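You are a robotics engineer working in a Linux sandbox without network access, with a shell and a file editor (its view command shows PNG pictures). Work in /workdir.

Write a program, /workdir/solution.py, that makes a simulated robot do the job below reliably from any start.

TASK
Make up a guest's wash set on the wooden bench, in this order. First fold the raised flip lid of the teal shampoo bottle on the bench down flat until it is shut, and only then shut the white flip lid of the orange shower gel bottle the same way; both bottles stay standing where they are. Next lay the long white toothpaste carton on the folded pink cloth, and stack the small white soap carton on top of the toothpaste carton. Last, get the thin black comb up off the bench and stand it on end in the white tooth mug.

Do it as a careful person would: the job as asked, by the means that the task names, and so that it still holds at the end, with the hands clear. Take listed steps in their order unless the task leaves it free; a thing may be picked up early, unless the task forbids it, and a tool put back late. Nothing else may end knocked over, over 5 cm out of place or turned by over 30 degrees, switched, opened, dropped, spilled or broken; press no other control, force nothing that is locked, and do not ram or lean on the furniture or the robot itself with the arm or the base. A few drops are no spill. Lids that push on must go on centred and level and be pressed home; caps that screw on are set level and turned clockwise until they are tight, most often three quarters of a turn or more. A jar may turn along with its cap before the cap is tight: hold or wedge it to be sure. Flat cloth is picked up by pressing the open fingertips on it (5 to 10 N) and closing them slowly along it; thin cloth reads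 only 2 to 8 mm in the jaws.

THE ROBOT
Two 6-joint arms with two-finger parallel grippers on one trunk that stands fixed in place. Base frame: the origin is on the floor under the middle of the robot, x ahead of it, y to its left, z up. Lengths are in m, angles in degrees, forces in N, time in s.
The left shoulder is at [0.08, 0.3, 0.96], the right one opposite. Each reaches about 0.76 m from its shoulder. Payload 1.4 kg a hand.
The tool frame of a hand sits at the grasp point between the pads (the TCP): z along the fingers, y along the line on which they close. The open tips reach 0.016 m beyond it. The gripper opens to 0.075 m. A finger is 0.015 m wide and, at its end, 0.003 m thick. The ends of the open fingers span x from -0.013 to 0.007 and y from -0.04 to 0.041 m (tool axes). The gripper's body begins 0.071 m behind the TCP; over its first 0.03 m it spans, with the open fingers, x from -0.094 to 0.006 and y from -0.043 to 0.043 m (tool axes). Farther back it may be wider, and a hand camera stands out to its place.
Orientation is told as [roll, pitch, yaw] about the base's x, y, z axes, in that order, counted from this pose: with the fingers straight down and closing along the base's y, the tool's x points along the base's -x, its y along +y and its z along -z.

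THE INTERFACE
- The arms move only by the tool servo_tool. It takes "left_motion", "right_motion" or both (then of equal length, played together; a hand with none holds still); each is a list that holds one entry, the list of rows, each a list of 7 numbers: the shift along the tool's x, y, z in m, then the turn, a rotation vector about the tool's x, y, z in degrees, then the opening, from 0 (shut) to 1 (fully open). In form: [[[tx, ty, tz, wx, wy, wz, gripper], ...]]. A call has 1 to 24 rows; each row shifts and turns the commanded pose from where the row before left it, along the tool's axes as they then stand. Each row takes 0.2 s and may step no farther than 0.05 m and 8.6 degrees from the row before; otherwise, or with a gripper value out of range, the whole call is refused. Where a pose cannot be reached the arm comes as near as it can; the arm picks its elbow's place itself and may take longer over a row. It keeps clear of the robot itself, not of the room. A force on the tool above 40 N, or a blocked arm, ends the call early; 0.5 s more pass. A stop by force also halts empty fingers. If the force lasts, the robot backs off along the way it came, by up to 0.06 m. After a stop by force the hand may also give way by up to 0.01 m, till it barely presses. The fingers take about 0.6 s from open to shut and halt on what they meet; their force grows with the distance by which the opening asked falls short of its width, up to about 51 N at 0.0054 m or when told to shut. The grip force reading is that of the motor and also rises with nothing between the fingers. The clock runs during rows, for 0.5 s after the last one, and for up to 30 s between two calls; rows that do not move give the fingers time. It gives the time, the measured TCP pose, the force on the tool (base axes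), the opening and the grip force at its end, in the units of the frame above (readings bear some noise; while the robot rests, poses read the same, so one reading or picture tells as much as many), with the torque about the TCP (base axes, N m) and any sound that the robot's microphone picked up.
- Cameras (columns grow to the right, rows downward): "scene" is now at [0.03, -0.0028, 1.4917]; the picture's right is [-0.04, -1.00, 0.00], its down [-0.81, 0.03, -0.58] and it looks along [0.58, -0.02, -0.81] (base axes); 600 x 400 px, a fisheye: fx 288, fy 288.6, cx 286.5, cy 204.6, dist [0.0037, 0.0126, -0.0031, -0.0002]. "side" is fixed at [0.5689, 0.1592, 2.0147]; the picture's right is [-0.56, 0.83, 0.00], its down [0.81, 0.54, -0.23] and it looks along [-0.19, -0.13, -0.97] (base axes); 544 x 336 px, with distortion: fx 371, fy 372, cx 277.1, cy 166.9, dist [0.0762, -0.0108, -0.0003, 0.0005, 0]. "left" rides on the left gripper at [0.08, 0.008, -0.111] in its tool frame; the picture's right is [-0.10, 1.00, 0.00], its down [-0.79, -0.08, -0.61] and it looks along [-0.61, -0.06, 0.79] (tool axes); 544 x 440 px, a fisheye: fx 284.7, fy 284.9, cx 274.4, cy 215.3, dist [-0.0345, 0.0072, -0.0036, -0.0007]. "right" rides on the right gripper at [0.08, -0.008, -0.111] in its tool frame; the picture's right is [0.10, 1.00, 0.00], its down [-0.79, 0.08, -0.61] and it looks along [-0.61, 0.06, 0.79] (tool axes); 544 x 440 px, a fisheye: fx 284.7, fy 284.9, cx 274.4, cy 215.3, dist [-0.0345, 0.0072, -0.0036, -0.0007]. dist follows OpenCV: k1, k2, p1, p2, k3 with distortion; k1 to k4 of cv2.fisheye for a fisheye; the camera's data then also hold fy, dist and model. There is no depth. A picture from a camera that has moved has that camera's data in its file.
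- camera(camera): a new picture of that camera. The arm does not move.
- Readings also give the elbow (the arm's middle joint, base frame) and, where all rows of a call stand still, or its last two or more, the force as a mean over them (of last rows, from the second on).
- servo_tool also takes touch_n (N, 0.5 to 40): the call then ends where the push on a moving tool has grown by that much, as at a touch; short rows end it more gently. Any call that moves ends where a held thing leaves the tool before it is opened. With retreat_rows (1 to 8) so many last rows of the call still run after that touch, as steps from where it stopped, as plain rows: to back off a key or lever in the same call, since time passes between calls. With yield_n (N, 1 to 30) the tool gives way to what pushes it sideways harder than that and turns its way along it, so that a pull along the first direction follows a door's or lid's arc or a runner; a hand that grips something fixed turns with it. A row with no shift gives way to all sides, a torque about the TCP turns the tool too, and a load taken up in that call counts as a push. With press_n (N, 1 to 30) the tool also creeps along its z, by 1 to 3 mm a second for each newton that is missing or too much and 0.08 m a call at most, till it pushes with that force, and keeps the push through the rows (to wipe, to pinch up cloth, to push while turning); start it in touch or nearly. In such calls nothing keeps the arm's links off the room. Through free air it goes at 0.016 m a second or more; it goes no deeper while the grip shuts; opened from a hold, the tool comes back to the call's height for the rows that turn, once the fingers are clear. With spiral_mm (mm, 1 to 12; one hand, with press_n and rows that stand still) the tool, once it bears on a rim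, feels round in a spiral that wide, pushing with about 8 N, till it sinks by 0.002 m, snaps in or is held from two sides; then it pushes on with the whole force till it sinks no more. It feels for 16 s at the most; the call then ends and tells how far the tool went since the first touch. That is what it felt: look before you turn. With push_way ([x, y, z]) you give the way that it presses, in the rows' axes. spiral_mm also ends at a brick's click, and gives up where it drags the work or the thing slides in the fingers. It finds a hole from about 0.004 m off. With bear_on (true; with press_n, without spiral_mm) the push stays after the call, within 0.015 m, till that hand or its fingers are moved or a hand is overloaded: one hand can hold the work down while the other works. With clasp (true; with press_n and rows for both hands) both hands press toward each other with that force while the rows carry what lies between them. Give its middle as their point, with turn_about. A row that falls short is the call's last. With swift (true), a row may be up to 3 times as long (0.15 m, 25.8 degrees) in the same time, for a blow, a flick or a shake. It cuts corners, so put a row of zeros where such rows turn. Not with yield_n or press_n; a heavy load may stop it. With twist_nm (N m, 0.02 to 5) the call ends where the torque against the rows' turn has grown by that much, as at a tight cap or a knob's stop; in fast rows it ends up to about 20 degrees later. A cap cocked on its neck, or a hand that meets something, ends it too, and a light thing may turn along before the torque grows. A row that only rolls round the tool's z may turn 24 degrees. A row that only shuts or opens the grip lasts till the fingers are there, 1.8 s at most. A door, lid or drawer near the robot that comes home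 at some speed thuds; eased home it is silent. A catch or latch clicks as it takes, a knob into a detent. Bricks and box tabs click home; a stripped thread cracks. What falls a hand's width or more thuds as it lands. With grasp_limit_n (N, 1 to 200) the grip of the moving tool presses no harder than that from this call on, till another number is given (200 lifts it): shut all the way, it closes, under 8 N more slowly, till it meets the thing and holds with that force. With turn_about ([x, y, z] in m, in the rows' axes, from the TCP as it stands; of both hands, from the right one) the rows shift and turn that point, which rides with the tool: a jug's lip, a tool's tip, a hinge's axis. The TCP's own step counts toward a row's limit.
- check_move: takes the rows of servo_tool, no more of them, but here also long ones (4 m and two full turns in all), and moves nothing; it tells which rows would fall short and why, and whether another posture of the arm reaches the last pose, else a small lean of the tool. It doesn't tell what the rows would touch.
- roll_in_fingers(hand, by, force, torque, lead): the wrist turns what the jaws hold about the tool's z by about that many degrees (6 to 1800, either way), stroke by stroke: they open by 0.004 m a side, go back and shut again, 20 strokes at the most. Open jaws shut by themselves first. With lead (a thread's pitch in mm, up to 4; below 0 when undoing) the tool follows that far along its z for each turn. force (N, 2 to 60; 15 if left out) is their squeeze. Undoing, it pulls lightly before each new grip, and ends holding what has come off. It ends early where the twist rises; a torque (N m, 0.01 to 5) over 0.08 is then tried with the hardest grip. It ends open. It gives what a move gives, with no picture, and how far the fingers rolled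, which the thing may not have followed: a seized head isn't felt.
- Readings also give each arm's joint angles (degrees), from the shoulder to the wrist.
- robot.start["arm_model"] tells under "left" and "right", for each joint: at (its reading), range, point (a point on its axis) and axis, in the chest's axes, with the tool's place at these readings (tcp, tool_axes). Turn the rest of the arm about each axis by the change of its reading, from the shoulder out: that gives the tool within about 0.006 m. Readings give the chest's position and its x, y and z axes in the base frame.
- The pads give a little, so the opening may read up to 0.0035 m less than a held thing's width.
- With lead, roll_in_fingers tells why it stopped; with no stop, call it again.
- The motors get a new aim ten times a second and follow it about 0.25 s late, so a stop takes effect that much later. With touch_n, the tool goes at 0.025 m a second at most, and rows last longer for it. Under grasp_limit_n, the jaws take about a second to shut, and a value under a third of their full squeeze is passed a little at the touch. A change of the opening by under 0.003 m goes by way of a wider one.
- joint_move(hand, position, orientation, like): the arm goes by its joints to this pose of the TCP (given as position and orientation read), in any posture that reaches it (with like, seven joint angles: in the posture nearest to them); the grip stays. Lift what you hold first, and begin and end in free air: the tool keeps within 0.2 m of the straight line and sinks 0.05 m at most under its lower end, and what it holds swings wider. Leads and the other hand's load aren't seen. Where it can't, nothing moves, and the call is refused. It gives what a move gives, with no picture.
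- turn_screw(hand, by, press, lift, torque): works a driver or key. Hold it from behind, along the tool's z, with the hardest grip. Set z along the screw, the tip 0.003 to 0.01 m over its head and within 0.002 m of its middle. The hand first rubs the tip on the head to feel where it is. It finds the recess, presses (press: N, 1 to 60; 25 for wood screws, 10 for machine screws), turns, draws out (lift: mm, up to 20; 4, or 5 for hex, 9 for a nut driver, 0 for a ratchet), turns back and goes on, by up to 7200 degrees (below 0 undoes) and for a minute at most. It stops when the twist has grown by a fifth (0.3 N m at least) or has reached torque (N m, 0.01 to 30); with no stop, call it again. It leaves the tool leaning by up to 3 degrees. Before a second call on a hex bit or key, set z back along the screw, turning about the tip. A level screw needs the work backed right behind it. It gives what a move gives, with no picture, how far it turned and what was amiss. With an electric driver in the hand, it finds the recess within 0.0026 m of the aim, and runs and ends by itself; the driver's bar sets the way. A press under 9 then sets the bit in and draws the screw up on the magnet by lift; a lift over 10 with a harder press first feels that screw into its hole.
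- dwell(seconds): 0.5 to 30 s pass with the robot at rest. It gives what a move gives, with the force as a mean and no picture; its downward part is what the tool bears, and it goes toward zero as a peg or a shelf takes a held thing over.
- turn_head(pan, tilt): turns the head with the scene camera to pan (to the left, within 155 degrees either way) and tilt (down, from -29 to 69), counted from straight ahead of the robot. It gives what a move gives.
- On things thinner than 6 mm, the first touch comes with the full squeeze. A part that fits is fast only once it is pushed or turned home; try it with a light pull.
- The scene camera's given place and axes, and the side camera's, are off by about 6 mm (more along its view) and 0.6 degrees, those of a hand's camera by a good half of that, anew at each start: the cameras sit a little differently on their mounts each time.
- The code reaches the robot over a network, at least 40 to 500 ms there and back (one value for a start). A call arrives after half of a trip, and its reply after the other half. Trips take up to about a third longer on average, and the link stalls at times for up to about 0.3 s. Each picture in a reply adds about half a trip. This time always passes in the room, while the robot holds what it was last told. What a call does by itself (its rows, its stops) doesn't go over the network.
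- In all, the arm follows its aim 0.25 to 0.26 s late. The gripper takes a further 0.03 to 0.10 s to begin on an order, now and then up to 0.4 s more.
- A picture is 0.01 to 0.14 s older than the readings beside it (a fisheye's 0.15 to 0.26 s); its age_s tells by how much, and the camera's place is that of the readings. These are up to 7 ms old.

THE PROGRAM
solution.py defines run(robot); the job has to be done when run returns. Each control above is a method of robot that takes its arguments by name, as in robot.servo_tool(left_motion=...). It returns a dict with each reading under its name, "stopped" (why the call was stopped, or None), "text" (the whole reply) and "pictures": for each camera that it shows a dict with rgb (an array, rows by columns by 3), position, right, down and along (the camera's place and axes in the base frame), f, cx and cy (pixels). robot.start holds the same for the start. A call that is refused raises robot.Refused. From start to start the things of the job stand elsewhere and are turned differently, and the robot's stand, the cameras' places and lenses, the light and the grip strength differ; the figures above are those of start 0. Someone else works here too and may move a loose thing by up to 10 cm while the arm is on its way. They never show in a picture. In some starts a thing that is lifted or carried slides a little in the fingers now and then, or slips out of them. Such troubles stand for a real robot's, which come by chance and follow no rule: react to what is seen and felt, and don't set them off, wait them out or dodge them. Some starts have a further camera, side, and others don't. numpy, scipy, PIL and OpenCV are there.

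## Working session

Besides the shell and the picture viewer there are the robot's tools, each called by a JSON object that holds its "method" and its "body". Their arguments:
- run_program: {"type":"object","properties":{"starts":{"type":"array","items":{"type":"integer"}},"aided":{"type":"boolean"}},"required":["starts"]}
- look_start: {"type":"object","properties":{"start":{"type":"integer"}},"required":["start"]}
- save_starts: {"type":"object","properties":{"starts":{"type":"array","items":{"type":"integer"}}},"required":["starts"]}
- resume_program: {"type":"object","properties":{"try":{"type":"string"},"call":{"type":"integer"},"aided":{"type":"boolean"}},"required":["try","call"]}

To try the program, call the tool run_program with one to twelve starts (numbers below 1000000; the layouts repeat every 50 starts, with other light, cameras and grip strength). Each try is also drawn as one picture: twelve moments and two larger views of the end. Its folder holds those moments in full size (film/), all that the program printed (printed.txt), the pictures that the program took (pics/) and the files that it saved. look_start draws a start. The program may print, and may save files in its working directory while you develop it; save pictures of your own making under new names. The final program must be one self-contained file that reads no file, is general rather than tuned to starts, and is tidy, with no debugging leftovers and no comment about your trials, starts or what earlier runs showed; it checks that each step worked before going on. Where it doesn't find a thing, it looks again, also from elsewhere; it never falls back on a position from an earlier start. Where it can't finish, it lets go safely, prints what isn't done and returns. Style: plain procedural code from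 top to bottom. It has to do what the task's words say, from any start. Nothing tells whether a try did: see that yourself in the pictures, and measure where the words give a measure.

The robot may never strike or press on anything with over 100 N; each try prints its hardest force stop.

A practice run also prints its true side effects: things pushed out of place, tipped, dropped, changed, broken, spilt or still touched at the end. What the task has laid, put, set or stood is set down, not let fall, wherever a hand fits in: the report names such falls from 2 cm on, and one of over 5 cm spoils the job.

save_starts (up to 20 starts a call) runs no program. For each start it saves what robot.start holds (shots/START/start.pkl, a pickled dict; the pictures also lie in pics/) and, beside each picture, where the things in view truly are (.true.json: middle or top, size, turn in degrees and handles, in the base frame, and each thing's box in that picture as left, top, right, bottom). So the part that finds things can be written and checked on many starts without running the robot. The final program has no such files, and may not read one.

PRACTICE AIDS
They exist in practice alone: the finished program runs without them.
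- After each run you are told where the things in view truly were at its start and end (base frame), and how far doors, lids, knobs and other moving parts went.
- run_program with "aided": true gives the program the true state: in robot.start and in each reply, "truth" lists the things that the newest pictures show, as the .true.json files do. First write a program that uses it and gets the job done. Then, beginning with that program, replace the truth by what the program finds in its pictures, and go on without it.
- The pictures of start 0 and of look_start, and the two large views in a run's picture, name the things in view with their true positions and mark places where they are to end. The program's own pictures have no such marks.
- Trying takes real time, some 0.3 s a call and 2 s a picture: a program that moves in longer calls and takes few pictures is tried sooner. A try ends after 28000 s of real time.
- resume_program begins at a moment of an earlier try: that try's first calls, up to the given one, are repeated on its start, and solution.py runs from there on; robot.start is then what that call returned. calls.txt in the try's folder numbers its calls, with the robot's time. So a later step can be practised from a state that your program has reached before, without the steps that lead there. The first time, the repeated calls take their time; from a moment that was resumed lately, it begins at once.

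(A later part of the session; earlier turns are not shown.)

```bash
cd /workdir && cat src/c_vision.py
```

```text
# ---------------------------------------------------------------- pictures

WOOD_TINT = np.array([0.195, -0.28])
TERRAIN_GRID = np.dstack(np.meshgrid(np.arange(0.25, 1.0, 0.01), np.arange(-0.6, 0.6, 0.01), BENCH_TOP, indexing="ij"))

# The colours that a thing shows at some heights above its foot.
COLUMNS = {SHAMPOO: ((0.0, "not wood"), (0.06, "not wood"), (0.12, "teal"), (0.14, "teal")),
           GEL: ((0.0, "not wood"), (0.05, "not wood"), (0.095, "orange"), (0.115, "orange")),
           CLOTH: ((0.005, "pink"), (0.015, "pink")),
           MUG: ((0.0, "white"), (0.033, "white"), (0.066, "white"), (0.1, "white")),
           PASTE: ((0.0, "striped"), (0.019, "striped"), (0.038, "printed")),
           SOAP: ((0.0, "white"), (0.017, "white"), (0.034, "printed")),
           COMB: ((0.002, "black"),)}
WITHIN_REACH = 0.45


def ramp(value, low, high):
    return np.clip((value - low) / (high - low), 0, 1)


def colour_maps(camera, rgb):
    """How much each pixel looks like each colour, with the camera's cast judged by the grey room and the wood."""
    logs = np.log(cv2.GaussianBlur(rgb, (0, 0), 0.7) + 6)
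    tint, light = logs[..., [0, 2]] - logs[..., [1]], logs.mean(2)
    counts = np.histogram2d(*tint[light > np.log(35)].T, bins=160, range=[[-0.8, 0.8]] * 2)[0]
    cameras[camera]["tints"] = tints = cameras[camera]["tints"] + cv2.GaussianBlur(counts, (0, 0), 2.5) + 1e-3
    paired = (np.sqrt(tints) * np.roll(tints, -np.round(WOOD_TINT * 100).astype(int), (0, 1)))[50:110, 50:110]
    tint -= (np.array(np.unravel_index(paired.argmax(), paired.shape)) - 29.5) / 100
    warm = tint @ WOOD_TINT / (WOOD_TINT @ WOOD_TINT)
    rosy = tint @ [-WOOD_TINT[1], WOOD_TINT[0]] / (WOOD_TINT @ WOOD_TINT)
    wood = ramp(warm, 0.35, 0.75) * ramp(warm, 2.2, 1.6) * ramp(abs(rosy), 0.7, 0.4)
    lit_wood = light[(wood > 0.9) & (warm > 0.8) & (light > np.percentile(light, 97) - 1.1)]
    light -= np.percentile(lit_wood if lit_wood.size > 500 else light, 70)
    green = ramp(rosy - 0.8 * np.minimum(warm, 0), -0.45, -0.8)
    plain = ramp(warm, 0.85, 0.5) * ramp(warm, -1.3, -0.7) * ramp(rosy, 0.7, 0.35) * (1 - green)
    teal = ramp(warm, -0.4, -1.2) * ramp(rosy, -0.4, -0.9)
    white, bright = plain * ramp(light, -1.2, -0.7), plain * ramp(light, -0.6, -0.15)
    label = 0.45 * (1 - wood) + 0.1 * bright
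    maps = {"wood": wood, "not wood": 1 - wood, "pink": ramp(rosy, 0.35, 0.8), "white": white, "bright": bright,
            "striped": np.maximum(white, teal), "printed": np.maximum(bright * ramp(warm, 0.5, 0.3), teal),
            "dark": plain * ramp(light, -0.2, -0.7), "black": ramp(warm, 0.98, 0.68) * ramp(light, 0.2, -0.1),
            "teal": np.maximum(teal, label), "orange": np.maximum(ramp(warm, 1.4, 2.2), label)}
    seam = cv2.getStructuringElement(cv2.MORPH_ELLIPSE, (5, 5))
    maps = {colour: cv2.morphologyEx(image.astype(np.float32), cv2.MORPH_CLOSE, seam) for colour, image in maps.items()}
    return dict(maps, light=light.astype(np.float32))


def view_of(camera, picture):
    pose = read_camera(picture)
    if camera in HANDS:
        note_joints(camera, pose @ inverse(cameras[camera]["mount"]))
    elif not np.allclose(pose, cameras[camera]["mount"], atol=0.002):
        moved = pose @ inverse(cameras[camera]["mount"]) @ belief["pose"][camera]
        put(camera, moved, [0.005] * 3 + [0.5 * DEG] * 3)
        cameras[camera]["mount"] = pose
    rgb = picture["rgb"].astype(np.float32)
    return {"camera": camera, "lens": picture, "rgb": rgb, "maps": colour_maps(camera, rgb)}


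def project(view, eye, points):
    """The pixels of points through a fisheye lens at the pose eye, and whether they lie in the picture."""
    lens, local = view["lens"], (points - eye[:3, 3]) @ eye[:3, :3]
    angle = np.arctan2(length(local[..., :2]), local[..., Z])
    bent = angle * np.polyval(list(lens["dist"])[::-1] + [1], angle ** 2)
    pixels = unit(local[..., :2]) * bent[..., None] * [lens["f"], lens["fy"]] + [lens["cx"], lens["cy"]]
    inside = np.all((pixels > 4) & (pixels < np.array(view["rgb"].shape[1::-1]) - 5), -1)
    return pixels, inside & (angle < 57 * DEG)


def sample(image, pixels):
    return cv2.remap(image, pixels.astype(np.float32), None, cv2.INTER_LINEAR, borderMode=cv2.BORDER_REPLICATE)


def crosses(part, pose, origin, points, margin, beyond):
    """Whether the sight lines from an origin to points, or on beyond them, pass through a solid grown by a margin."""
    origin, rays = (origin - pose[:3, 3]) @ pose[:3, :3], (points - origin) @ pose[:3, :3]
    margin, beyond = np.broadcast_to(margin, rays.shape[:-1]), np.broadcast_to(beyond, rays.shape[:-1])
    middle = part["middle"] - origin
    hit = middle @ middle - (unit(rays) @ middle) ** 2 < (part["size"] + 2 * abs(margin)) ** 2
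    normals = part["planes"][:, :3].T
    slopes = rays[hit] @ normals + 1e-12
    meets = (margin[hit][:, None] - origin @ normals - part["planes"][:, 3]) / slopes
    enter, leave = np.where(slopes < 0, meets, 0).max(1, initial=0), np.where(slopes > 0, meets, 9).min(1, initial=9)
    hit[hit] = (enter < leave) & ((enter < 1) | beyond[hit])
    return hit


def covered(origin, points, items, margin, beyond=False):
    hits = [crosses(part, pose, origin, points, margin, beyond) for _, part, pose in items]
    return np.any(hits + [np.zeros(points.shape[:-1], bool)], 0)


def silhouette(part, pose, origin):
    """Points on a solid's outline as seen from an origin, about a degree apart, with the way outward at each."""
    facing = part["faces"] @ inverse(pose) @ np.r_[origin, 1] > 0
    a, b = placed(pose, part["ends"][facing[:, 0] != facing[:, 1]].swapaxes(0, 1))
    spans = length(np.cross(unit(a - origin), unit(b - origin))) + 1e-9
    spacing = min(0.02, spans.sum() / 40 + 1e-3)
    marks = np.arange(spacing / 2, spans.sum(), spacing)
    edge = np.searchsorted(np.cumsum(spans), marks)
    points = b[edge] + (a - b)[edge] * ((np.cumsum(spans)[edge] - marks) / spans[edge])[:, None]
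    outward = unit(np.cross((b - a)[edge], points - origin))
    middle = placed(pose, part["middle"][None])
    return points, outward * np.sign(((points - middle) * outward).sum(1))[:, None]


def outlines(view):
    """The points on the bodies' outlines that lie in view, and which of them ought to stand out from their ground."""
    camera = view["camera"]
    eye = pose_of(camera)
    items = thing_solids() + robot_solids(camera) + [(BENCH, SHAPES[BENCH][0], pose_of(BENCH))]
    shown = [(owner, part["colour"], *silhouette(part, pose, eye[:3, 3])) for owner, part, pose in items
             if owner in THINGS + (BENCH, camera + " fingers") and part["colour"]]
    owners, colours = (np.concatenate([np.full(len(entry[2]), entry[i]) for entry in shown]) for i in (0, 1))
    points, outward = (np.concatenate([entry[i] for entry in shown]) for i in (2, 3))
    keep = project(view, eye, points)[1]
    keep &= (owners != BENCH) | (placed(inverse(pose_of(BENCH)), points)[:, X] < 1e-4)
    rays = points - eye[:3, 3]
    ground = eye[:3, 3] + rays * ((BENCH_TOP - eye[Z, 3]) / np.minimum(rays[:, Z], -1e-6))[:, None]
    ground = placed(inverse(pose_of(BENCH)), ground)
    on_wood = (ground[:, X] > 0.008) & (ground[:, X] < 0.45) & (abs(ground[:, Y]) < 0.6)
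    for owner, part, pose in items:
        if owner not in (BENCH, CLOTH):
            own = owners == owner
            keep &= ~crosses(part, pose, eye[:3, 3], points, np.where(own, -0.0004, 0.003), own)
            on_wood &= own | ~crosses(part, pose, eye[:3, 3], points, 0.003, True)
    plain = on_wood | np.isin(colours, ("teal", "orange", "pink", "bright"))
    keep &= plain | ~np.isin(owners, [name for name in THINGS if belief["holder"].get(name)])
    return owners[keep], colours[keep], points[keep], outward[keep], plain[keep]


def find_edges(view, colours, pixels, normals, reach):
    """How far along its normal, within reach, each outline point's colour ends, and whether it does."""
    def across(image, where, steps):
        line = pixels[where, None] + normals[where, None] * steps[..., None]
        sideways = normals[where, None, ::-1] * [1, -1]
        return sum(sample(image, line + k * sideways) for k in (-1.5, 0, 1.5)) / 3

    steps = np.arange(-int(reach.max()) - 4, int(reach.max()) + 5)
    profiles = np.zeros((len(pixels), len(steps)))
    for colour in set(colours):
        profiles[colours == colour] = across(view["maps"][colour], colours == colour, steps)
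    fall = sum(np.roll(profiles, k, 1) - np.roll(profiles, -k, 1) for k in (1, 2, 3)) / 3
    nearness = abs(steps) / (reach[:, None] + 1)
    best = np.argmax(fall * np.exp(-nearness ** 2 / 2) * (nearness <= 1), 1)
    offsets, fine = steps[best].astype(float), np.linspace(-2.5, 2.5, 11)
    for _ in range(2):
        shades = across(view["rgb"], slice(None), offsets[:, None] + fine)
        change = shades[:, -1:] - shades[:, :1]
        outside = ((shades - shades[:, :1]) * change).sum(2) / (length(change) ** 2 + 1e-6)
        offsets += 2.5 - np.trapezoid(np.clip(outside, 0, 1), fine, axis=1)
    return offsets, (fall[np.arange(len(best)), best] > 0.28) & (length(change[:, 0]) > 10)


def fit(view):
    """Correct the belief by a picture. Gives, for each body, how many outline points match and how many should."""
    camera, information, total = view["camera"], np.linalg.inv(belief["cov"]), np.zeros(UNKNOWNS)
    for widest in (40, 28, 18, 11, 7, 4, 3):
        owners, colours, points, outward, plain = outlines(view)
        if not len(points):
            return dict.fromkeys(BODIES, (0, 0))
        eye = pose_of(camera)
        pixels = project(view, eye, points)[0]
        along, away = (project(view, eye, points + 1e-5 * way)[0] - pixels
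                       for way in (unit(np.cross(outward, points - eye[:3, 3])), outward))
        normals = unit(along[:, ::-1] * [1, -1])
        scale = (normals * away).sum(1) / 1e-5
        normals, scale = normals * np.sign(scale)[:, None], abs(scale)
        slopes, wider, rough = np.zeros((len(points), UNKNOWNS)), np.zeros(len(points)), np.zeros(len(points))
        for name in set(owners):
            own = owners == name
            slopes[own] = np.c_[outward[own], np.cross(points[own], outward[own])] @ (twists_of(name) - twists_of(camera))
            slopes[own, SLOTS[name][6]] = 1
            at_foot = placed(inverse(pose_of(name)), points[own])[:, Z] < 0.004
            wider[own] = belief["wider"][name]
            rough[own] = ROUGHNESS.get(name, 0.0) + SHADED_FOOT * (at_foot & np.isin(colours[own], ("white", "striped")))
        slopes, wider, rough = slopes * scale[:, None], wider * scale, rough * scale
        reach = np.clip(3 * np.sqrt(((slopes @ belief["cov"]) * slopes).sum(1)), 3, widest) + 2 * rough
        offsets, found = find_edges(view, colours, pixels + normals * wider[:, None], normals, reach)
        scatter, change = np.maximum(reach / 5, 0.7) + rough, np.zeros(UNKNOWNS)
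        for _ in range(6):
            weights = found / (scatter ** 2 + (offsets - slopes @ change) ** 2) / 4
            curvature = information + slopes.T @ (slopes * weights[:, None])
            change = np.linalg.solve(curvature, slopes.T @ (weights * offsets) - information @ total)
        total += change
        correct(change)
    belief["cov"] = np.linalg.inv(curvature)
    matched = found & (abs(offsets - slopes @ change) < 1.2 + 0.0004 * scale + 1.5 * rough)
    # A carton's side in deep shade takes on the tint of the wood.
    plain &= ~np.isin(owners, (PASTE, SOAP)) | (sample(view["maps"]["light"], (pixels - 3 * normals)[None])[0] > -0.45)
    view['dbg'] = (pixels, matched, plain, found, owners)  #DBG
    return {name: (int(matched[owners == name].sum()), int((matched | plain)[owners == name].sum())) for name in BODIES}


def search(view, name, xs, ys):
    """The likeliest poses, within these ranges of x and y, at which a thing could stand in a picture."""
    cell, eye = 0.004, pose_of(view["camera"])
    grid = np.dstack(np.meshgrid(np.arange(*xs, cell), np.arange(*ys, cell), BENCH_TOP, indexing="ij"))
    others = thing_solids((name, CLOTH)) + robot_solids(view["camera"])
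    if name != CLOTH and CLOTH in belief["pose"]:
        on_cloth = np.all(abs(placed(inverse(pose_of(CLOTH)), grid)[..., :2]) < np.array(SIZE[CLOTH][:2]) / 2, -1)
        grid[on_cloth, Z] += SIZE[CLOTH][Z] / 2
    filled, seen = np.ones(grid.shape[:2]), np.zeros(grid.shape[:2])
    for height, colour in COLUMNS[name]:
        points = grid + [0, 0, height]
        pixels, clear = project(view, eye, points)
        clear[clear] = ~covered(eye[:3, 3], points[clear], others, 0.004, beyond=True)
        filled = np.minimum(filled, np.where(clear, sample(view["maps"][colour], pixels), 1))
        seen += clear / len(COLUMNS[name])
    evidence = (filled - 0.5) * np.where(filled > 0.5, seen, 1) * (grid[..., X] > pose_of(BENCH)[X, 3])
    marks = np.arange(-34, 35) * cell
    patch = np.dstack(np.meshgrid(marks, marks, 0, indexing="ij"))
    yaws = np.zeros(1) if name in (SHAMPOO, GEL, MUG) else np.arange(-90, 90, 6) * DEG
    scores = []
    for yaw in yaws:
        local = abs(placed(turn(Z, -yaw), patch)[..., :2]) - np.array(SIZE[name][:2]) / 2
        ends, sides = (local[..., X] > 0) & (local[..., Y] < 0), (local[..., X] < 0) & (local[..., Y] > 0)
        inside, near = local.max(-1) < -0.002, (local.max(-1) > 0.003) & (local.max(-1) < 0.015)
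        kernel = inside / inside.sum() - sum((rim & near) / (rim & near).sum() for rim in (ends, sides)) / 2
        scores.append(cv2.filter2D(evidence, -1, kernel, borderType=cv2.BORDER_CONSTANT))
    scores, poses = np.array(scores) * (abs(grid[..., Y]) < 0.57), []
    while len(poses) < 3 and scores.max() > 0.45:
        k, i, j = np.unravel_index(scores.argmax(), scores.shape)
        poses.append(shift(*grid[i, j, :2], surface_under(grid[i, j]) if name != CLOTH else BENCH_TOP) @ turn(Z, yaws[k]))
        scores[:, length(grid - grid[i, j]) < 0.035] = 0
    return poses


def find_bench(view):
    xs = np.arange(0.2, 0.8, 0.003)
    grid = np.dstack(np.meshgrid(xs, np.arange(-0.3, 0.3, 0.005), BENCH_TOP - 0.03, indexing="ij"))
    wood = sample(view["maps"]["wood"], project(view, pose_of(view["camera"]), grid)[0]).mean(1)
    rise = np.convolve(wood, [1] * 5 + [-1] * 5, "same")
    put(BENCH, shift(xs[rise.argmax()], 0, BENCH_TOP), (0.01, 1e-4, 0.0003, 0.02 * DEG, 0.02 * DEG, 2 * DEG))


def merit(tally):
    return sum(matched - 0.4 * expected for matched, expected in tally.values())


def guesses(view, name, matched, expected, wanted):
    """Other poses worth trying for a thing, each as (pose, doubt, share of its outline to match, merit to gain)."""
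    if belief["holder"].get(name):
        return [(belief["pose"][name], IN_FINGERS, 0.6, 3)] if expected >= 10 else []
    doubt = DISTURBED if name in belief["handled"] else JUST_FOUND
    edge = pose_of(BENCH)[X, 3]
    if name in belief["missing"]:
        same, found = [], search(view, name, (edge - 0.05, edge + WITHIN_REACH), (-0.62, 0.62))
    elif matched < max(0.9 * expected, 12) if wanted else expected >= 15 and matched < 0.6 * expected:
        x, y = pose_of(name)[:2, 3]
        same = [(pose_of(name), doubt, 0.6, 3)] if expected >= 15 else []
        found = search(view, name, (x - 0.2, min(x + 0.2, edge + WITHIN_REACH + 0.05)), (y - 0.2, y + 0.2))
        found = [pose @ turn(Z, np.pi * (pose[:3, X] @ pose_of(name)[:3, X] < 0)) for pose in found]
    else:
        return []
    taken = [name in belief["holder"] and clutter_at(pose[:3, 3]) > 0 for pose in found]
    return same + [(pose, doubt, 0.85 if on_clutter else 0.65, 8) for pose, on_clutter in zip(found, taken)]


def take_in(view, target=None):
    """Fit a picture, seeking anew each thing that is missing or doesn't match. Gives the things that it confirms."""
    for name in set(THINGS) & set(belief["pose"]):
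        blur(name, *((0.0005, 0.4 * DEG) if belief["holder"][name] else (0.0001, 0.05 * DEG)))
    prior = copy.deepcopy(belief)
    tally = fit(view)
    for name in THINGS:
        for pose, doubt, share, gain in guesses(view, name, *tally[name], name == target):
            best = copy.deepcopy(belief)
            belief.update(copy.deepcopy(prior))
            put(name, pose, doubt, belief["holder"].get(name))
            start = copy.deepcopy(belief)
            trial = fit(view)
            if confirmed(trial, name, share) and merit(trial) > merit(tally) + gain + 0.08 * trial[name][1]:
                prior, tally = start, trial
            else:
                belief.update(best)
    if merit(tally) <= 0:
        belief.update(prior)
        return set()
    seen = {name for name in THINGS if confirmed(tally, name)}
    belief["missing"] -= seen
    belief["missing"] |= {name for name in THINGS if tally[name][1] >= 25 and tally[name][0] < 0.25 * tally[name][1]
                          and not belief["holder"][name]}
    return seen


def confirmed(tally, name, share=0.5):
    matched, expected = tally[name]
    return matched >= max(10, share * expected)


def clutter_at(points):
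    cells = np.round((points[..., :2] - TERRAIN_GRID[0, 0, :2]) / 0.01).astype(int)
    cells = np.clip(cells, 0, np.array(terrain["height"].shape) - 1)
    return terrain["height"][cells[..., X], cells[..., Y]]


def map_clutter(views):
    """The height of whatever else stands on the bench: all that no picture shows to be bare or a known thing."""
    levels = np.arange(0.005, 0.26, 0.02)
    filled, seen = np.ones((len(levels),) + TERRAIN_GRID.shape[:2], bool), False
    for view, eye, robot_parts in views:
        for level, height in enumerate(levels):
            points = TERRAIN_GRID + [0, 0, height]
            pixels, clear = project(view, eye, points)
            clear[clear] = ~covered(eye[:3, 3], points[clear], robot_parts, 0.01)
            explained = covered(eye[:3, 3], points, thing_solids(), 0.01, beyond=True)
            filled[level] &= ~(clear & (explained | (sample(view["maps"]["wood"], pixels) > 0.5)))
            seen = seen | (clear & (level == 0))
    standing = seen & (TERRAIN_GRID[..., X] > pose_of(BENCH)[X, 3] + 0.02)
    height = (np.cumprod(filled, 0).sum(0) * 0.02 * standing).astype(np.float32)
    terrain["height"] = cv2.dilate(cv2.erode(height, np.ones((3, 3))), np.ones((5, 5)))
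```

```bash
cd /workdir && cat src/d_plan.py
```

```text
# ---------------------------------------------------------------- choosing poses and paths

RANDOM = np.random.default_rng(0)


def clearance(hand, joints, gap, load=None, touch=()):
    """How far an arm, with a load (name, pose in the hand), keeps from everything.

    The load may come up against the bodies named in touch, and so may the fingers, save the mug."""
    frames, carried = links(hand, joints), load[0] if load else None
    parts = [(part, pose, "link") for _, part, pose in link_solids(hand, frames)[1:]]
    parts += [(part, pose, "finger") for _, part, pose in finger_solids(hand, frames[-1], gap)]
    parts += [(part, frames[-1] @ load[1], "load") for part in (SHAPES[carried] if load else [])]
    points = np.concatenate([placed(pose, part["skin"]) for part, pose, _ in parts], -2)
    radius = np.concatenate([np.full(len(part["skin"]), part["radius"]) for part, _, _ in parts])
    kinds = np.concatenate([np.full(len(part["skin"]), kind) for part, _, kind in parts])
    working = kinds != "link"
    clutter = clutter_at(points)
    room = np.maximum(points[..., Z] - BENCH_TOP - clutter, -placed(inverse(pose_of(BENCH)), points)[..., X] - 0.01)
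    room[working & (clutter == 0) & (BENCH in touch)] = 1.0
    other = HANDS[hand == "left"]
    obstacles = thing_solids((carried,)) + link_solids(other, links(other, true_joints(other)))
    for owner, part, pose in obstacles + [("trunk", part, shift()) for part in TRUNK]:
        near = length(points - placed(pose, part["middle"][None])) < part["size"] + 0.06 + radius
        if owner in touch:
            near &= kinds != "load" if owner == MUG else ~working
        room[near] = np.minimum(room[near], distance_to(part, pose, points[near]))
    return (room - radius).min(-1)


def distance_to(part, pose, points):
    return (placed(inverse(pose), points) @ part["planes"][:, :3].T + part["planes"][:, 3]).max(-1)


def strain(joints):
    """The cost of a posture near the joints' limits or with a nearly straight elbow."""
    room = joint_room(joints)
    cost = 2 * ramp(room, 14 * DEG, 4 * DEG) + 2 * ramp(joints[..., 2], 45 * DEG, 22 * DEG)
    return np.where(room > 0, cost + 20 * ramp(room, 4 * DEG, 0), np.inf)


def easiest(hand, routes, costs, gap, load=None, touch=(), least=0.004, ample=0.025):
    """Of some routes, each a row of tool poses, the one that costs least with its strain and tightness: (cost, index)."""
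    joints = joints_for(hand, routes)
    costs = costs + strain(joints).max(-1)
    best = (np.inf, None)
    for batch in np.array_split(np.argsort(costs), len(costs) // 12 + 1):
        batch = batch[costs[batch] < best[0] - 0.2]
        if not len(batch):
            break
        room = clearance(hand, joints[batch], gap, load, touch).min(-1)
        tightness = 4 * ramp(room, ample, least) ** 2 + 20 * ramp(room, least, least - 0.004)
        totals = np.where(room > least - 0.004, costs[batch] + tightness, np.inf)
        if totals.min() < best[0]:
            best = (totals.min(), batch[totals.argmin()])
    return best


def joint_line(hand, start, end, distance, angle):
    """Postures evenly spaced from after start up to end, no farther apart at the tool than a distance and an angle."""
    tools = links(hand, np.linspace(start, end, 9))[-1]
    shifts, turns = difference(tools[:-1], tools[1:])
    count = int(8 * max(length(shifts).max() / distance, length(turns).max() / angle)) + 1
    return np.linspace(start, end, count + 1)[1:]


def waypoints(hand, ends):
    """Postures to go by between two others: their tool poses raised and drawn in, and mixtures of those."""
    tools = links(hand, ends)[-1]
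    inward = unit((SHOULDER[hand] - tools)[:, :3, 3] * [1, 1, 0])
    up, back = combinations((0.02, 0.04, 0.07, 0.11, 0.16, 0.24), (0.0, 0.04, 0.1, 0.16))[..., None, None]
    raised = joints_for(hand, shift(*np.moveaxis(back * inward + up * [0, 0, 1], -1, 0)) @ tools).reshape(-1, 6)
    mixed = raised[RANDOM.integers(len(raised), size=(200, 6)), np.arange(6)] + RANDOM.normal(0, 0.2, (200, 6))
    return np.clip(np.concatenate([raised, mixed]), LOWEST + 4 * DEG, HIGHEST - 4 * DEG)


def free_path(hand, goal, gap, load, room, slack=0.003):
    """Waypoints from where the arm is to a posture, keeping room from everything wherever the two ends allow.

    The legs of the cheapest way are checked and priced one by one, while those not yet checked count ever dearer."""
    ends = np.array([true_joints(hand), goal])
    nodes = np.concatenate([ends, waypoints(hand, ends)])
    clear = clearance(hand, nodes, gap, load)
    usable = (clear > min(room, clear[:2].min())) | (np.arange(len(nodes)) < 2)
    nodes, clear = nodes[usable], clear[usable]
    heights = links(hand, nodes)[-1][:, Z, 3]
    tolls = 0.1 + 3 * np.maximum(heights - heights[:2].max(), 0) + ramp(clear, room, 0)
    costs = length(nodes[:, None] - nodes) + tolls
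    checked = np.zeros(costs.shape, bool)
    for count in range(600):
        totals, before = dijkstra(np.where(checked, costs, costs * (1 + count / 150)), indices=0, return_predecessors=True)
        if np.isinf(totals[1]):
            break
        way = [1]
        while way[0]:
            way.insert(0, before[way[0]])
        unchecked = [leg for leg in zip(way, way[1:]) if not checked[leg]]
        if not unchecked:
            return nodes[way[1:]]
        a, b = unchecked[0]
        steps = joint_line(hand, nodes[a], nodes[b], 0.015, 5 * DEG)
        gone = 0.002 * np.arange(1, len(steps) + 1)
        wanted = np.minimum(room, np.minimum(clear[a] + gone, clear[b] + gone[-1] - gone) - 0.004)
        lacking = max(0, (wanted - clearance(hand, steps, gap, load)).max())
        checked[a, b] = True
        costs[a, b] += 400 * lacking if lacking < slack else np.inf
        if lacking >= slack:
            costs[:, [node for node in (a, b) if node > 1]] += 0.05
        elif load:
            carried = (links(hand, steps)[-1] @ load[1])[:, :3, 3]
            costs[a, b] += ramp(placed(inverse(pose_of(BENCH)), carried)[:, X], 0.02, -0.02).sum() / 8
    if slack > 0.01:
        raise RuntimeError("no clear path")
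    return free_path(hand, goal, gap, load, room, slack + 0.003)


def backed_off(poses, distance):
    """Tool poses drawn back along the fingers and upward."""
    return shift(*np.moveaxis(distance * unit([0, 0, 0.6] - poses[..., :3, Z]), -1, 0)) @ poses


def grips(name):
    """Ways to grip a thing across its width, in its own frame: (open hand, hand once it has squared the thing, cost).

    The hand may lean about the closing line, and come in skewed or rolled where it can't reach otherwise."""
    if name == COMB:
        side, back, lean, skew, roll = combinations((0, 180), (-0.076, -0.068, -0.06, -0.05, 0.05, 0.06, 0.068, 0.076),
                                                    (-38, -32, -25, -15, -5, 5, 15, 25, 35, 44), (-24, -12, 0, 12, 24), (0,))
        cost, tips = abs(abs(back) - 0.06) / 0.015 + ((lean * np.sign(back) - 22) / 20) ** 2, 0.0
    else:
        backs = (0, 0.015, 0.03, 0.045, 0.06, 0.075) if name == PASTE else (0, 0.01, 0.02, 0.03)
        side, back, lean, skew, roll = combinations((0, 180), backs, (-15, 0, 10, 20, 28, 35, 42, 48),
                                                    (-24, -12, 0, 12, 24), (-24, -16, -8, 0, 8, 16, 24))
        cost, tips = (back / SIZE[name][X] / 0.22) ** 2 + ((lean - 20) / 25) ** 2, 0.009

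    def hand_at(skewed, rolled):
        turned = turn(Z, (side + skewed) * DEG) @ turn(X, rolled * DEG) @ turn(Y, -lean * DEG) @ DOWN
        lowest = np.min([placed(pose, part["skin"])[..., Z].min(-1)
                         for _, part, pose in finger_solids("", turned, OPEN_GAP[name])], 0)
        return shift(-back * np.cos(side * DEG), 0, tips * (1 - abs(rolled) / 40) - lowest) @ turned

    opened, squared = hand_at(skew, roll), hand_at(0, 0)
    approach = np.stack([backed_off(opened, distance) for distance in (0, 0.01, 0.02, 0.03)], 1)
    spare = np.min([distance_to(SHAPES[name][0], shift(), placed(pose, part["skin"])).min((1, 2))
                    for _, part, pose in finger_solids("", approach, OPEN_GAP[name])], 0)
    fits = spare > 0.003
    return opened[fits], squared[fits], (cost + abs(skew) / 8 + abs(roll) / 4 + 3 * ramp(spare, 0.006, 0.003))[fits]


OPEN_GAP = {PASTE: FULL_GAP, SOAP: FULL_GAP, COMB: 0.058}
GRIPS = {name: grips(name) for name in OPEN_GAP}
NEAR = {PASTE: 0.04, SOAP: 0.04, COMB: 0.018}
LIFT = 0.03
DETOUR = 5
SHUT_GAP = 0.01


def pick_routes(hand, name, grasps):
    """For each grasp: where to look from, where to look again, the grasp, and the lift."""
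    inward = unit((SHOULDER[hand] - grasps)[..., :3, 3] * [1, 1, 0])
    hover = shift(*np.moveaxis(0.015 * inward, -1, 0)) @ backed_off(grasps, 0.08)
    return np.stack([hover, backed_off(grasps, NEAR[name]), grasps, shift(z=LIFT) @ grasps], -3)


def rake_routes(side, distance):
    """Ways to hook the shut fingertips behind the comb and draw it a distance along the bench: (routes, costs).

    A route, in the comb's frame, is where to look from, above the far edge, down behind it, drawn along, and lifted."""
    along, yaw, lean = combinations((-0.02, -0.01, 0, 0.01, 0.02), (-30, -15, 0, 15, 30), (20, 30, 40, 48))
    hand = turn(Z, yaw * DEG) @ turn(Y, -lean * DEG) @ DOWN @ shift(x=-FINGERTIP[0, X], z=-FINGERTIP[0, Z])
    down = shift(SIZE[COMB][Y] / 2 + 0.009, along) @ hand
    poses = [backed_off(down, 0.08), shift(z=0.015) @ down, down, shift(x=-distance - 0.007) @ down,
             shift(x=-distance - 0.004, z=0.03) @ down]
    return turn(Z, side * np.pi / 2) @ np.stack(poses, 1), abs(along) / 0.01 + abs(yaw) / 20 + abs(lean - 30) / 15


def goals(hand, name):
    """Where a thing is to go: (its poses, their costs, what it will touch there)."""
    if name == COMB:
        yaw, end, lean = combinations(np.arange(0, 360, 10), (-1, 1), (-14, -8, 0, 8, 14))
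        upright = turn(Z, yaw * DEG) @ turn(Y, (lean - 90) * DEG) @ shift(x=SIZE[COMB][X] / 2) @ turn(Z, (1 - end) * 90 * DEG)
        poses = shift(*pose_of(MUG)[:2, 3], BENCH_TOP + 0.007) @ upright
        poses = shift(*(-0.05 * poses[:, :3, X] * end[:, None] * [1, 1, 0]).T) @ poses
        return np.concatenate([poses, poses @ turn(X, np.pi)]), np.tile((lean / 7) ** 2, 2), (MUG, BENCH)
    base = pose_of(CLOTH if name == PASTE else PASTE)
    middle = placed(base, np.array([[0, 0, SIZE[CLOTH if name == PASTE else PASTE][Z]]]))[0]
    inward = unit((SHOULDER[hand][:3, 3] - middle) * [1, 1, 0])
    yaw, nearer = combinations(np.arange(0, 360, 10) * DEG, (0, 0.01, 0.02, 0.03))
    if name == PASTE:
        off_line = np.sin(heading(base) + yaw - np.arctan2(inward[Y], inward[X]))
        too_far = np.clip(length(SHOULDER[hand][:2, 3] - middle[:2]) - 0.675, 0, 0.02)
        costs, touch = 0.4 * abs(np.cos(2 * yaw)) + 2 * off_line ** 2 + ((nearer - too_far) / 0.012) ** 2, (CLOTH,)
    else:
        inward = base[:3, X] * np.sign(base[:3, X] @ inward)
        costs, touch = 3 * abs(np.sin(yaw)) + (nearer / 0.012) ** 2, (PASTE,)
    return shift(*(middle + nearer[:, None] * inward).T) @ turn(Z, heading(base) + yaw), costs, touch


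def elbow_room(name, poses):
    """How far a thing at these poses would lie from the others, the tall ones counting as wider than they are."""
    points = placed(poses, block(np.linspace(-0.5, 0.5, 7), (-0.5, 0.5), (0.5,)) * SIZE[name])
    rooms = [distance_to(part, pose, points) - 0.1 * SIZE[owner][Z] for owner, part, pose in thing_solids((name,))]
    return np.min(rooms + [np.where(clutter_at(points) > 0, 0, 1)], (0, -1))


def spare_places(name, near):
    """Places on the bench where a thing might be put down, the cheapest near a point: (poses, costs, what it will touch)."""
    x, y, yaw = combinations(pose_of(BENCH)[X, 3] + np.arange(0.036, 0.25, 0.03), np.arange(-0.54, 0.55, 0.03),
                             np.arange(0, 360, 15) * DEG)
    poses = shift(x, y, BENCH_TOP) @ turn(Z, yaw)
    room = elbow_room(name, poses)
    free = (room > 0.005) & (placed(inverse(pose_of(BENCH)) @ poses, box(*SIZE[name]))[..., X].min(-1) > 0.015)
    return poses[free], (np.hypot(x - near[X], y - near[Y]) / 0.1 + 3 * ramp(room, 0.04, 0.005))[free], (BENCH,)


def place_routes(name, poses, in_hand):
    """For each pose of the thing: the tool above it, half way down, there, and drawn back."""
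    there = poses @ inverse(in_hand)
    standing = abs(poses[..., Z, X]) > 0.5
    up = np.where(standing[..., None], 0.118 * poses[..., :3, X] * np.sign(poses[..., Z, X])[..., None], [0, 0, LIFT])
    away = np.where(standing[..., None, None], there @ shift(z=-0.07), backed_off(there, 0.07))
    return np.stack([shift(*np.moveaxis(share * up, -1, 0)) @ there for share in (1, 0.5, 0)] + [away], -3)


def plan_place(hand, name, in_hand, places):
    poses, costs, touch = places
    routes = place_routes(name, poses, in_hand)
    return easiest(hand, routes, costs, OPEN_GAP[name] if name == COMB else FULL_GAP, (name, in_hand), touch, least=0.008)


def onward_costs(name):
    """For each hand and grip, what it costs to bring the thing to its goal with it."""
    squared, which = np.unique(GRIPS[name][1].round(6), axis=0, return_inverse=True)
    places = {hand: goals(hand, name) for hand in HANDS}
    return {hand: np.array([plan_place(hand, name, inverse(grip), places[hand])[0] for grip in squared])[which.ravel()]
            for hand in HANDS}


def plan_pick(hand, name, pose, onward):
    """The best grip on a thing at a pose: (cost, index of the grip)."""
    opened, _, costs = GRIPS[name]
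    actual, belief["pose"][name] = belief["pose"][name], pose
    touch = (name, BENCH) if surface_under(pose[:3, 3]) == BENCH_TOP else (name, BENCH, CLOTH)
    routes = pick_routes(hand, name, pose @ opened)
    routes = np.concatenate([routes, routes[:, :2].mean(1, keepdims=True)], 1)
    best = easiest(hand, routes, costs + onward, OPEN_GAP[name], touch=touch, ample=0.018)
    belief["pose"][name] = actual
    return best


def best_pick(name, pose, onward):
    """The best way for either hand to pick a thing up from a pose: (cost, grip, hand)."""
    return min(((*plan_pick(hand, name, pose, onward[hand]), hand) for hand in HANDS), key=lambda plan: plan[0])


def plan_stopover(name, pose, onward, best):
    """A plan to put a thing down where a new grip brings it to its goal, if that beats the best plan so far."""
    opened, squared, grip_costs = GRIPS[name]
    poses, costs, touch = spare_places(name, pose[:3, 3])
    totals = np.array([grip_costs + onward[hand] for hand in HANDS])
    handy = totals < np.sort(totals)[:, [40]]
    taking = np.min([(strain(joints_for(hand, backed_off(poses[:, None] @ opened[grips], 0.05))) + total[grips])
                     .min(-1, initial=np.inf) for hand, total, grips in zip(HANDS, totals, handy)], 0)
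    onward = {hand: np.where(grips, onward[hand], np.inf) for hand, grips in zip(HANDS, handy)}
    for hand, side in itertools.product(HANDS, (-1, 1)):
        picking, grip = plan_pick(hand, name, pose, np.where(squared[:, Y, Y] * side > 0, DETOUR, np.inf))
        if grip is None:
            continue
        in_hand = inverse(squared[grip])
        bounds = picking + costs + strain(joints_for(hand, place_routes(name, poses, in_hand))).max(-1) + taking
        for index in np.argsort(bounds)[:80]:
            if bounds[index] < best[0] - 0.5:
                cost = picking + plan_place(hand, name, in_hand, (poses[[index]], costs[[index]], touch))[0]
                cost += best_pick(name, poses[index], onward)[0] if cost + taking[index] < best[0] else np.inf
                best = (cost, hand, grip, poses[index]) if cost < best[0] else best
    return best


def plan_transfer(name, pose, onward):
    """How to move a thing from a pose: (cost, hand, grip, pose of a handier place to bring it to first or None)."""
    cost, grip, hand = best_pick(name, pose, onward)
    direct = (cost, hand, grip, None)
    return plan_stopover(name, pose, onward, direct) if cost > DETOUR + 2 else direct


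def plan_rake():
    """The hand, the route and the comb's shift for a rake that makes the comb easier to get, or None."""
    pose, onward = pose_of(COMB), onward_costs(COMB)
    least, best = plan_transfer(COMB, pose, onward)[0], None
    for distance, side in itertools.product((0.035, 0.022), (-1, 1)):
        end = shift(y=-side * distance)
        on_bench = (inverse(pose_of(BENCH)) @ pose @ end)[X, 3] > 0.022
        if least > DETOUR + 2 and on_bench and elbow_room(COMB, pose @ end) > elbow_room(COMB, pose):
            routes, costs = rake_routes(side, distance)
            cost, index, hand = min(((*easiest(hand, pose @ routes, costs, SHUT_GAP, None, (COMB, BENCH), -0.002, 0.012), hand)
                                     for hand in HANDS), key=lambda plan: plan[0])
            if 2 + cost / 4 < least:
                cost = 2 + cost / 4 + min(plan_transfer(COMB, pose @ end, onward)[0], 100)
                least, best = (cost, (hand, routes[index], end)) if cost < least else (least, best)
    return best


def plan_viewpoint(hand, point, bearing, twist=0.0, room=0.035):
    """A tool pose from which the hand's camera sees a point clear of the fingers, looking about along a bearing."""
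    aside = (-28, 28) if held_by(hand) else (0,)
    way, down, distance, roll, pan = combinations(np.arange(-90, 91, 15), (25, 35, 45, 55, 65), (0.22, 0.27, 0.32, 0.38),
                                                  (-40, -20, 0, 20, 40), aside)
    facing = shift(*point) @ turn(Z, bearing + way * DEG) @ turn(Y, (90 + down) * DEG) @ turn(Z, (90 + roll) * DEG)
    eyes = facing @ shift(z=-distance) @ turn(Y, pan * DEG) @ turn(X, -12 * DEG)
    standing = [item for item in thing_solids() if length(item[2][:2, 3] - point[:2]) > 0.05]
    costs = abs(way) / 30 + abs(down - 45) / 20 + abs(distance - 0.28) / 0.08 + abs(roll - twist) / 30
    costs += 10 * covered(point, eyes[:, :3, 3], standing, 0.02)
    routes, name = (eyes @ inverse(belief["pose"][hand]))[:, None], held_by(hand)
    index = easiest(hand, routes, costs, FULL_GAP, name and (name, belief["pose"][name]), least=room, ample=room + 0.02)[1]
    return None if index is None else routes[index, 0]
```

```bash
cd /workdir && cat src/e_move.py
```

```text
# ---------------------------------------------------------------- moving and looking

FRICTION = np.array([0.15, 0.4, 0.45, 0.35, 0.42, 0.38]) * DEG
PAD = np.array([[0.0, 0.0, 0.016]])


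def send(robot, hand, rows, **options):
    reply = robot.servo_tool(**{hand + "_motion": [rows]}, **options)
    note_joints(hand, read_pose(reply, hand))
    arms[hand]["gap"] = reply[hand + "_finger_gap"]
    if reply["stopped"]:
        arms[hand].update(aim=arms[hand]["joints"], way=np.zeros(6))
        raise RuntimeError(reply["stopped"])
    return reply


def grips_width_of(hand, name):
    return abs(arms[hand]["gap"] - SIZE[name][Y]) < 0.007


def follow(robot, hand, path, pressing=False, stride=0.04):
    """Go through true postures. The aims lead by the joints' friction and by the droop seen after the last free move."""
    arm = arms[hand]
    wanted = path - joint_error(hand, path)
    stops = [arm["aim"]]
    for before, posture in zip(np.vstack([arm["joints"], wanted]), wanted):
        arm["way"] = np.where(abs(posture - before) > 0.08 * DEG, np.sign(posture - before), arm["way"])
        stops.append(posture + arm["droop"] + FRICTION * arm["way"])
    stops = np.array(stops)
    pace = 0.7 if held_by(hand) else 1.0
    aims = [stops[:1]] + [joint_line(hand, a, b, stride * pace, 7 * DEG * pace) for a, b in zip(stops, stops[1:])]
    tools = links(hand, np.concatenate(aims + [stops[-1:]]))[-1]
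    shifts, turns = difference(tools[:-1], tools[1:])
    rows = np.c_[shifts, turns / DEG, np.full(len(shifts), arm["opening"])].tolist()
    heard = [send(robot, hand, rows[i:i + 24]).get("heard") for i in range(0, len(rows), 24)]
    arm["aim"] = stops[-1]
    if not pressing:
        arm["droop"] = arm["aim"] - arm["joints"] - FRICTION * arm["way"]
        if abs(arm["droop"]).max() > 6 * DEG:
            arm.update(aim=arm["joints"], droop=np.zeros(6), way=np.zeros(6))
            raise RuntimeError("the arm fell short")
    if held_by(hand) and not grips_width_of(hand, held_by(hand)):
        raise RuntimeError("lost the " + held_by(hand))
    return heard


def glide(robot, hand, goal, pressing=False):
    """Move the tool along a straight line; slowly, if it may come to press on something."""
    start = tool(hand)
    offset, rotation = difference(start, goal)
    count = int(max(length(offset) / 0.015, length(rotation) / (4 * DEG))) + 1
    shares = np.arange(1, count + 1)[:, None] / count
    steps = shift(*(shares * offset).T)
    steps[:, :3, :3] = Rotation.from_rotvec(shares * rotation).as_matrix()
    path = joints_for(hand, start @ steps)
    if joint_room(path[-1]) < 0:
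        raise RuntimeError("out of reach")
    return follow(robot, hand, path, pressing, 0.004 if pressing else 0.04)


def off_by(hand, goal, point=PAD):
    return (placed(tool(hand), point) - placed(goal, point))[0]


def settle(robot, hand, goal, point=PAD):
    """Glide to a pose and take out what is left, as it shows at a point of the tool."""
    for _ in range(3):
        if length(off_by(hand, goal, point)) > 0.002 or length(difference(tool(hand), goal)[1]) > 0.8 * DEG:
            glide(robot, hand, goal)


def travel(robot, hand, goal, room=0.02):
    """Go to a posture by a clear path."""
    name = held_by(hand)
    gap = max(arms[hand]["gap"], arms[hand]["opening"] * FULL_GAP)
    if abs(goal - true_joints(hand)).max() > 1.5 * DEG:
        follow(robot, hand, free_path(hand, goal, gap, name and (name, belief["pose"][name]), room))


def set_fingers(robot, hand, gap, force=30):
    arms[hand]["opening"] = gap / FULL_GAP
    send(robot, hand, [[0, 0, 0, 0, 0, 0, gap / FULL_GAP]] * 2, grasp_limit_n=force)


def bear_down(robot, hand, goal, depths):
    """Aim ever deeper under a pose, till the tool stays behind because it bears on something."""
    for depth in depths:
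        glide(robot, hand, shift(z=-depth) @ goal, pressing=True)
        if off_by(hand, goal)[Z] + depth > 0.004:
            return True
    return False


def look(robot, camera, target=None):
    view = view_of(camera, robot.camera(camera=camera)["pictures"][camera])
    view["seen"] = take_in(view, target)
    return view


def bearing_of(hand, point):
    return np.arctan2(*(point - SHOULDER[hand][:3, 3])[1::-1])


def look_at(robot, hand, point, aside=0.0, twist=0.0, room=0.035, target=None):
    """Bring a hand's camera to see a point. Gives the view, or None if there is no such place."""
    goal = plan_viewpoint(hand, point, bearing_of(hand, point) + aside * DEG, twist, room)
    if goal is None:
        return None
    travel(robot, hand, joints_for(hand, goal), room)
    return look(robot, hand, target)


def parked(hand):
    return abs(true_joints(hand) - PARKED[hand]).max() < 8 * DEG


def park(robot, hand):
    travel(robot, hand, PARKED[hand])


def nearer_hand(point):
    return HANDS[int(point[Y] < 0.05)]


def find(robot, names):
    """See from above where things are; look from elsewhere for those of them that don't show."""
    wanted = set(names) - look(robot, "scene", names[0])["seen"]
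    for name in wanted - belief["missing"]:
        point = pose_of(name)[:3, 3]
        view = look_at(robot, nearer_hand(point), point, target=name)
        park(robot, nearer_hand(point))
        wanted -= view["seen"] if view else set()
    for pan, tilt in ((25, 45), (-25, 55), (0, 50)) if wanted else ():
        robot.turn_head(pan=pan, tilt=tilt)
        wanted -= look(robot, "scene")["seen"]
    for y, aside in itertools.product((0.35, -0.3, 0.15, -0.1), (-30, 30)):
        if wanted:
            point = np.array([pose_of(BENCH)[X, 3] + 0.14, y, BENCH_TOP])
            view = look_at(robot, nearer_hand(point), point, aside)
            park(robot, nearer_hand(point))
            wanted -= view["seen"] if view else set()
    if wanted:
        raise RuntimeError("can't find the " + " or the ".join(sorted(wanted)))


def survey(robot):
    """Clear the head's view, find the things, and learn each arm's errors from a few looks at them."""
    robot.turn_head(pan=0, tilt=50)
    for hand in HANDS:
        if not parked(hand):
            glide(robot, hand, shift(*tool(hand)[:2, 3], BENCH_TOP + 0.15) @ turn(Y, -25 * DEG) @ DOWN)
            follow(robot, hand, PARKED[hand][None])
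    views = []

    def keep(view):
        if view and view["seen"]:
            views.append((view, pose_of(view["camera"]), robot_solids(view["camera"])))
            map_clutter(views)

    keep(look(robot, "scene"))
    for hand, names in (("left", (SOAP, CLOTH, PASTE)), ("right", (SHAMPOO, COMB, MUG))):
        for name, aside, twist, room in zip(names, (0, 25, -25), (0, -35, 35), (0.06, 0.045, 0.035)):
            if name not in belief["missing"]:
                keep(look_at(robot, hand, pose_of(name)[:3, 3] + [0, 0, 0.03], aside, twist, room))
        park(robot, hand)
    if belief["missing"]:
        find(robot, sorted(belief["missing"]))
        map_clutter(views)
    return True
```

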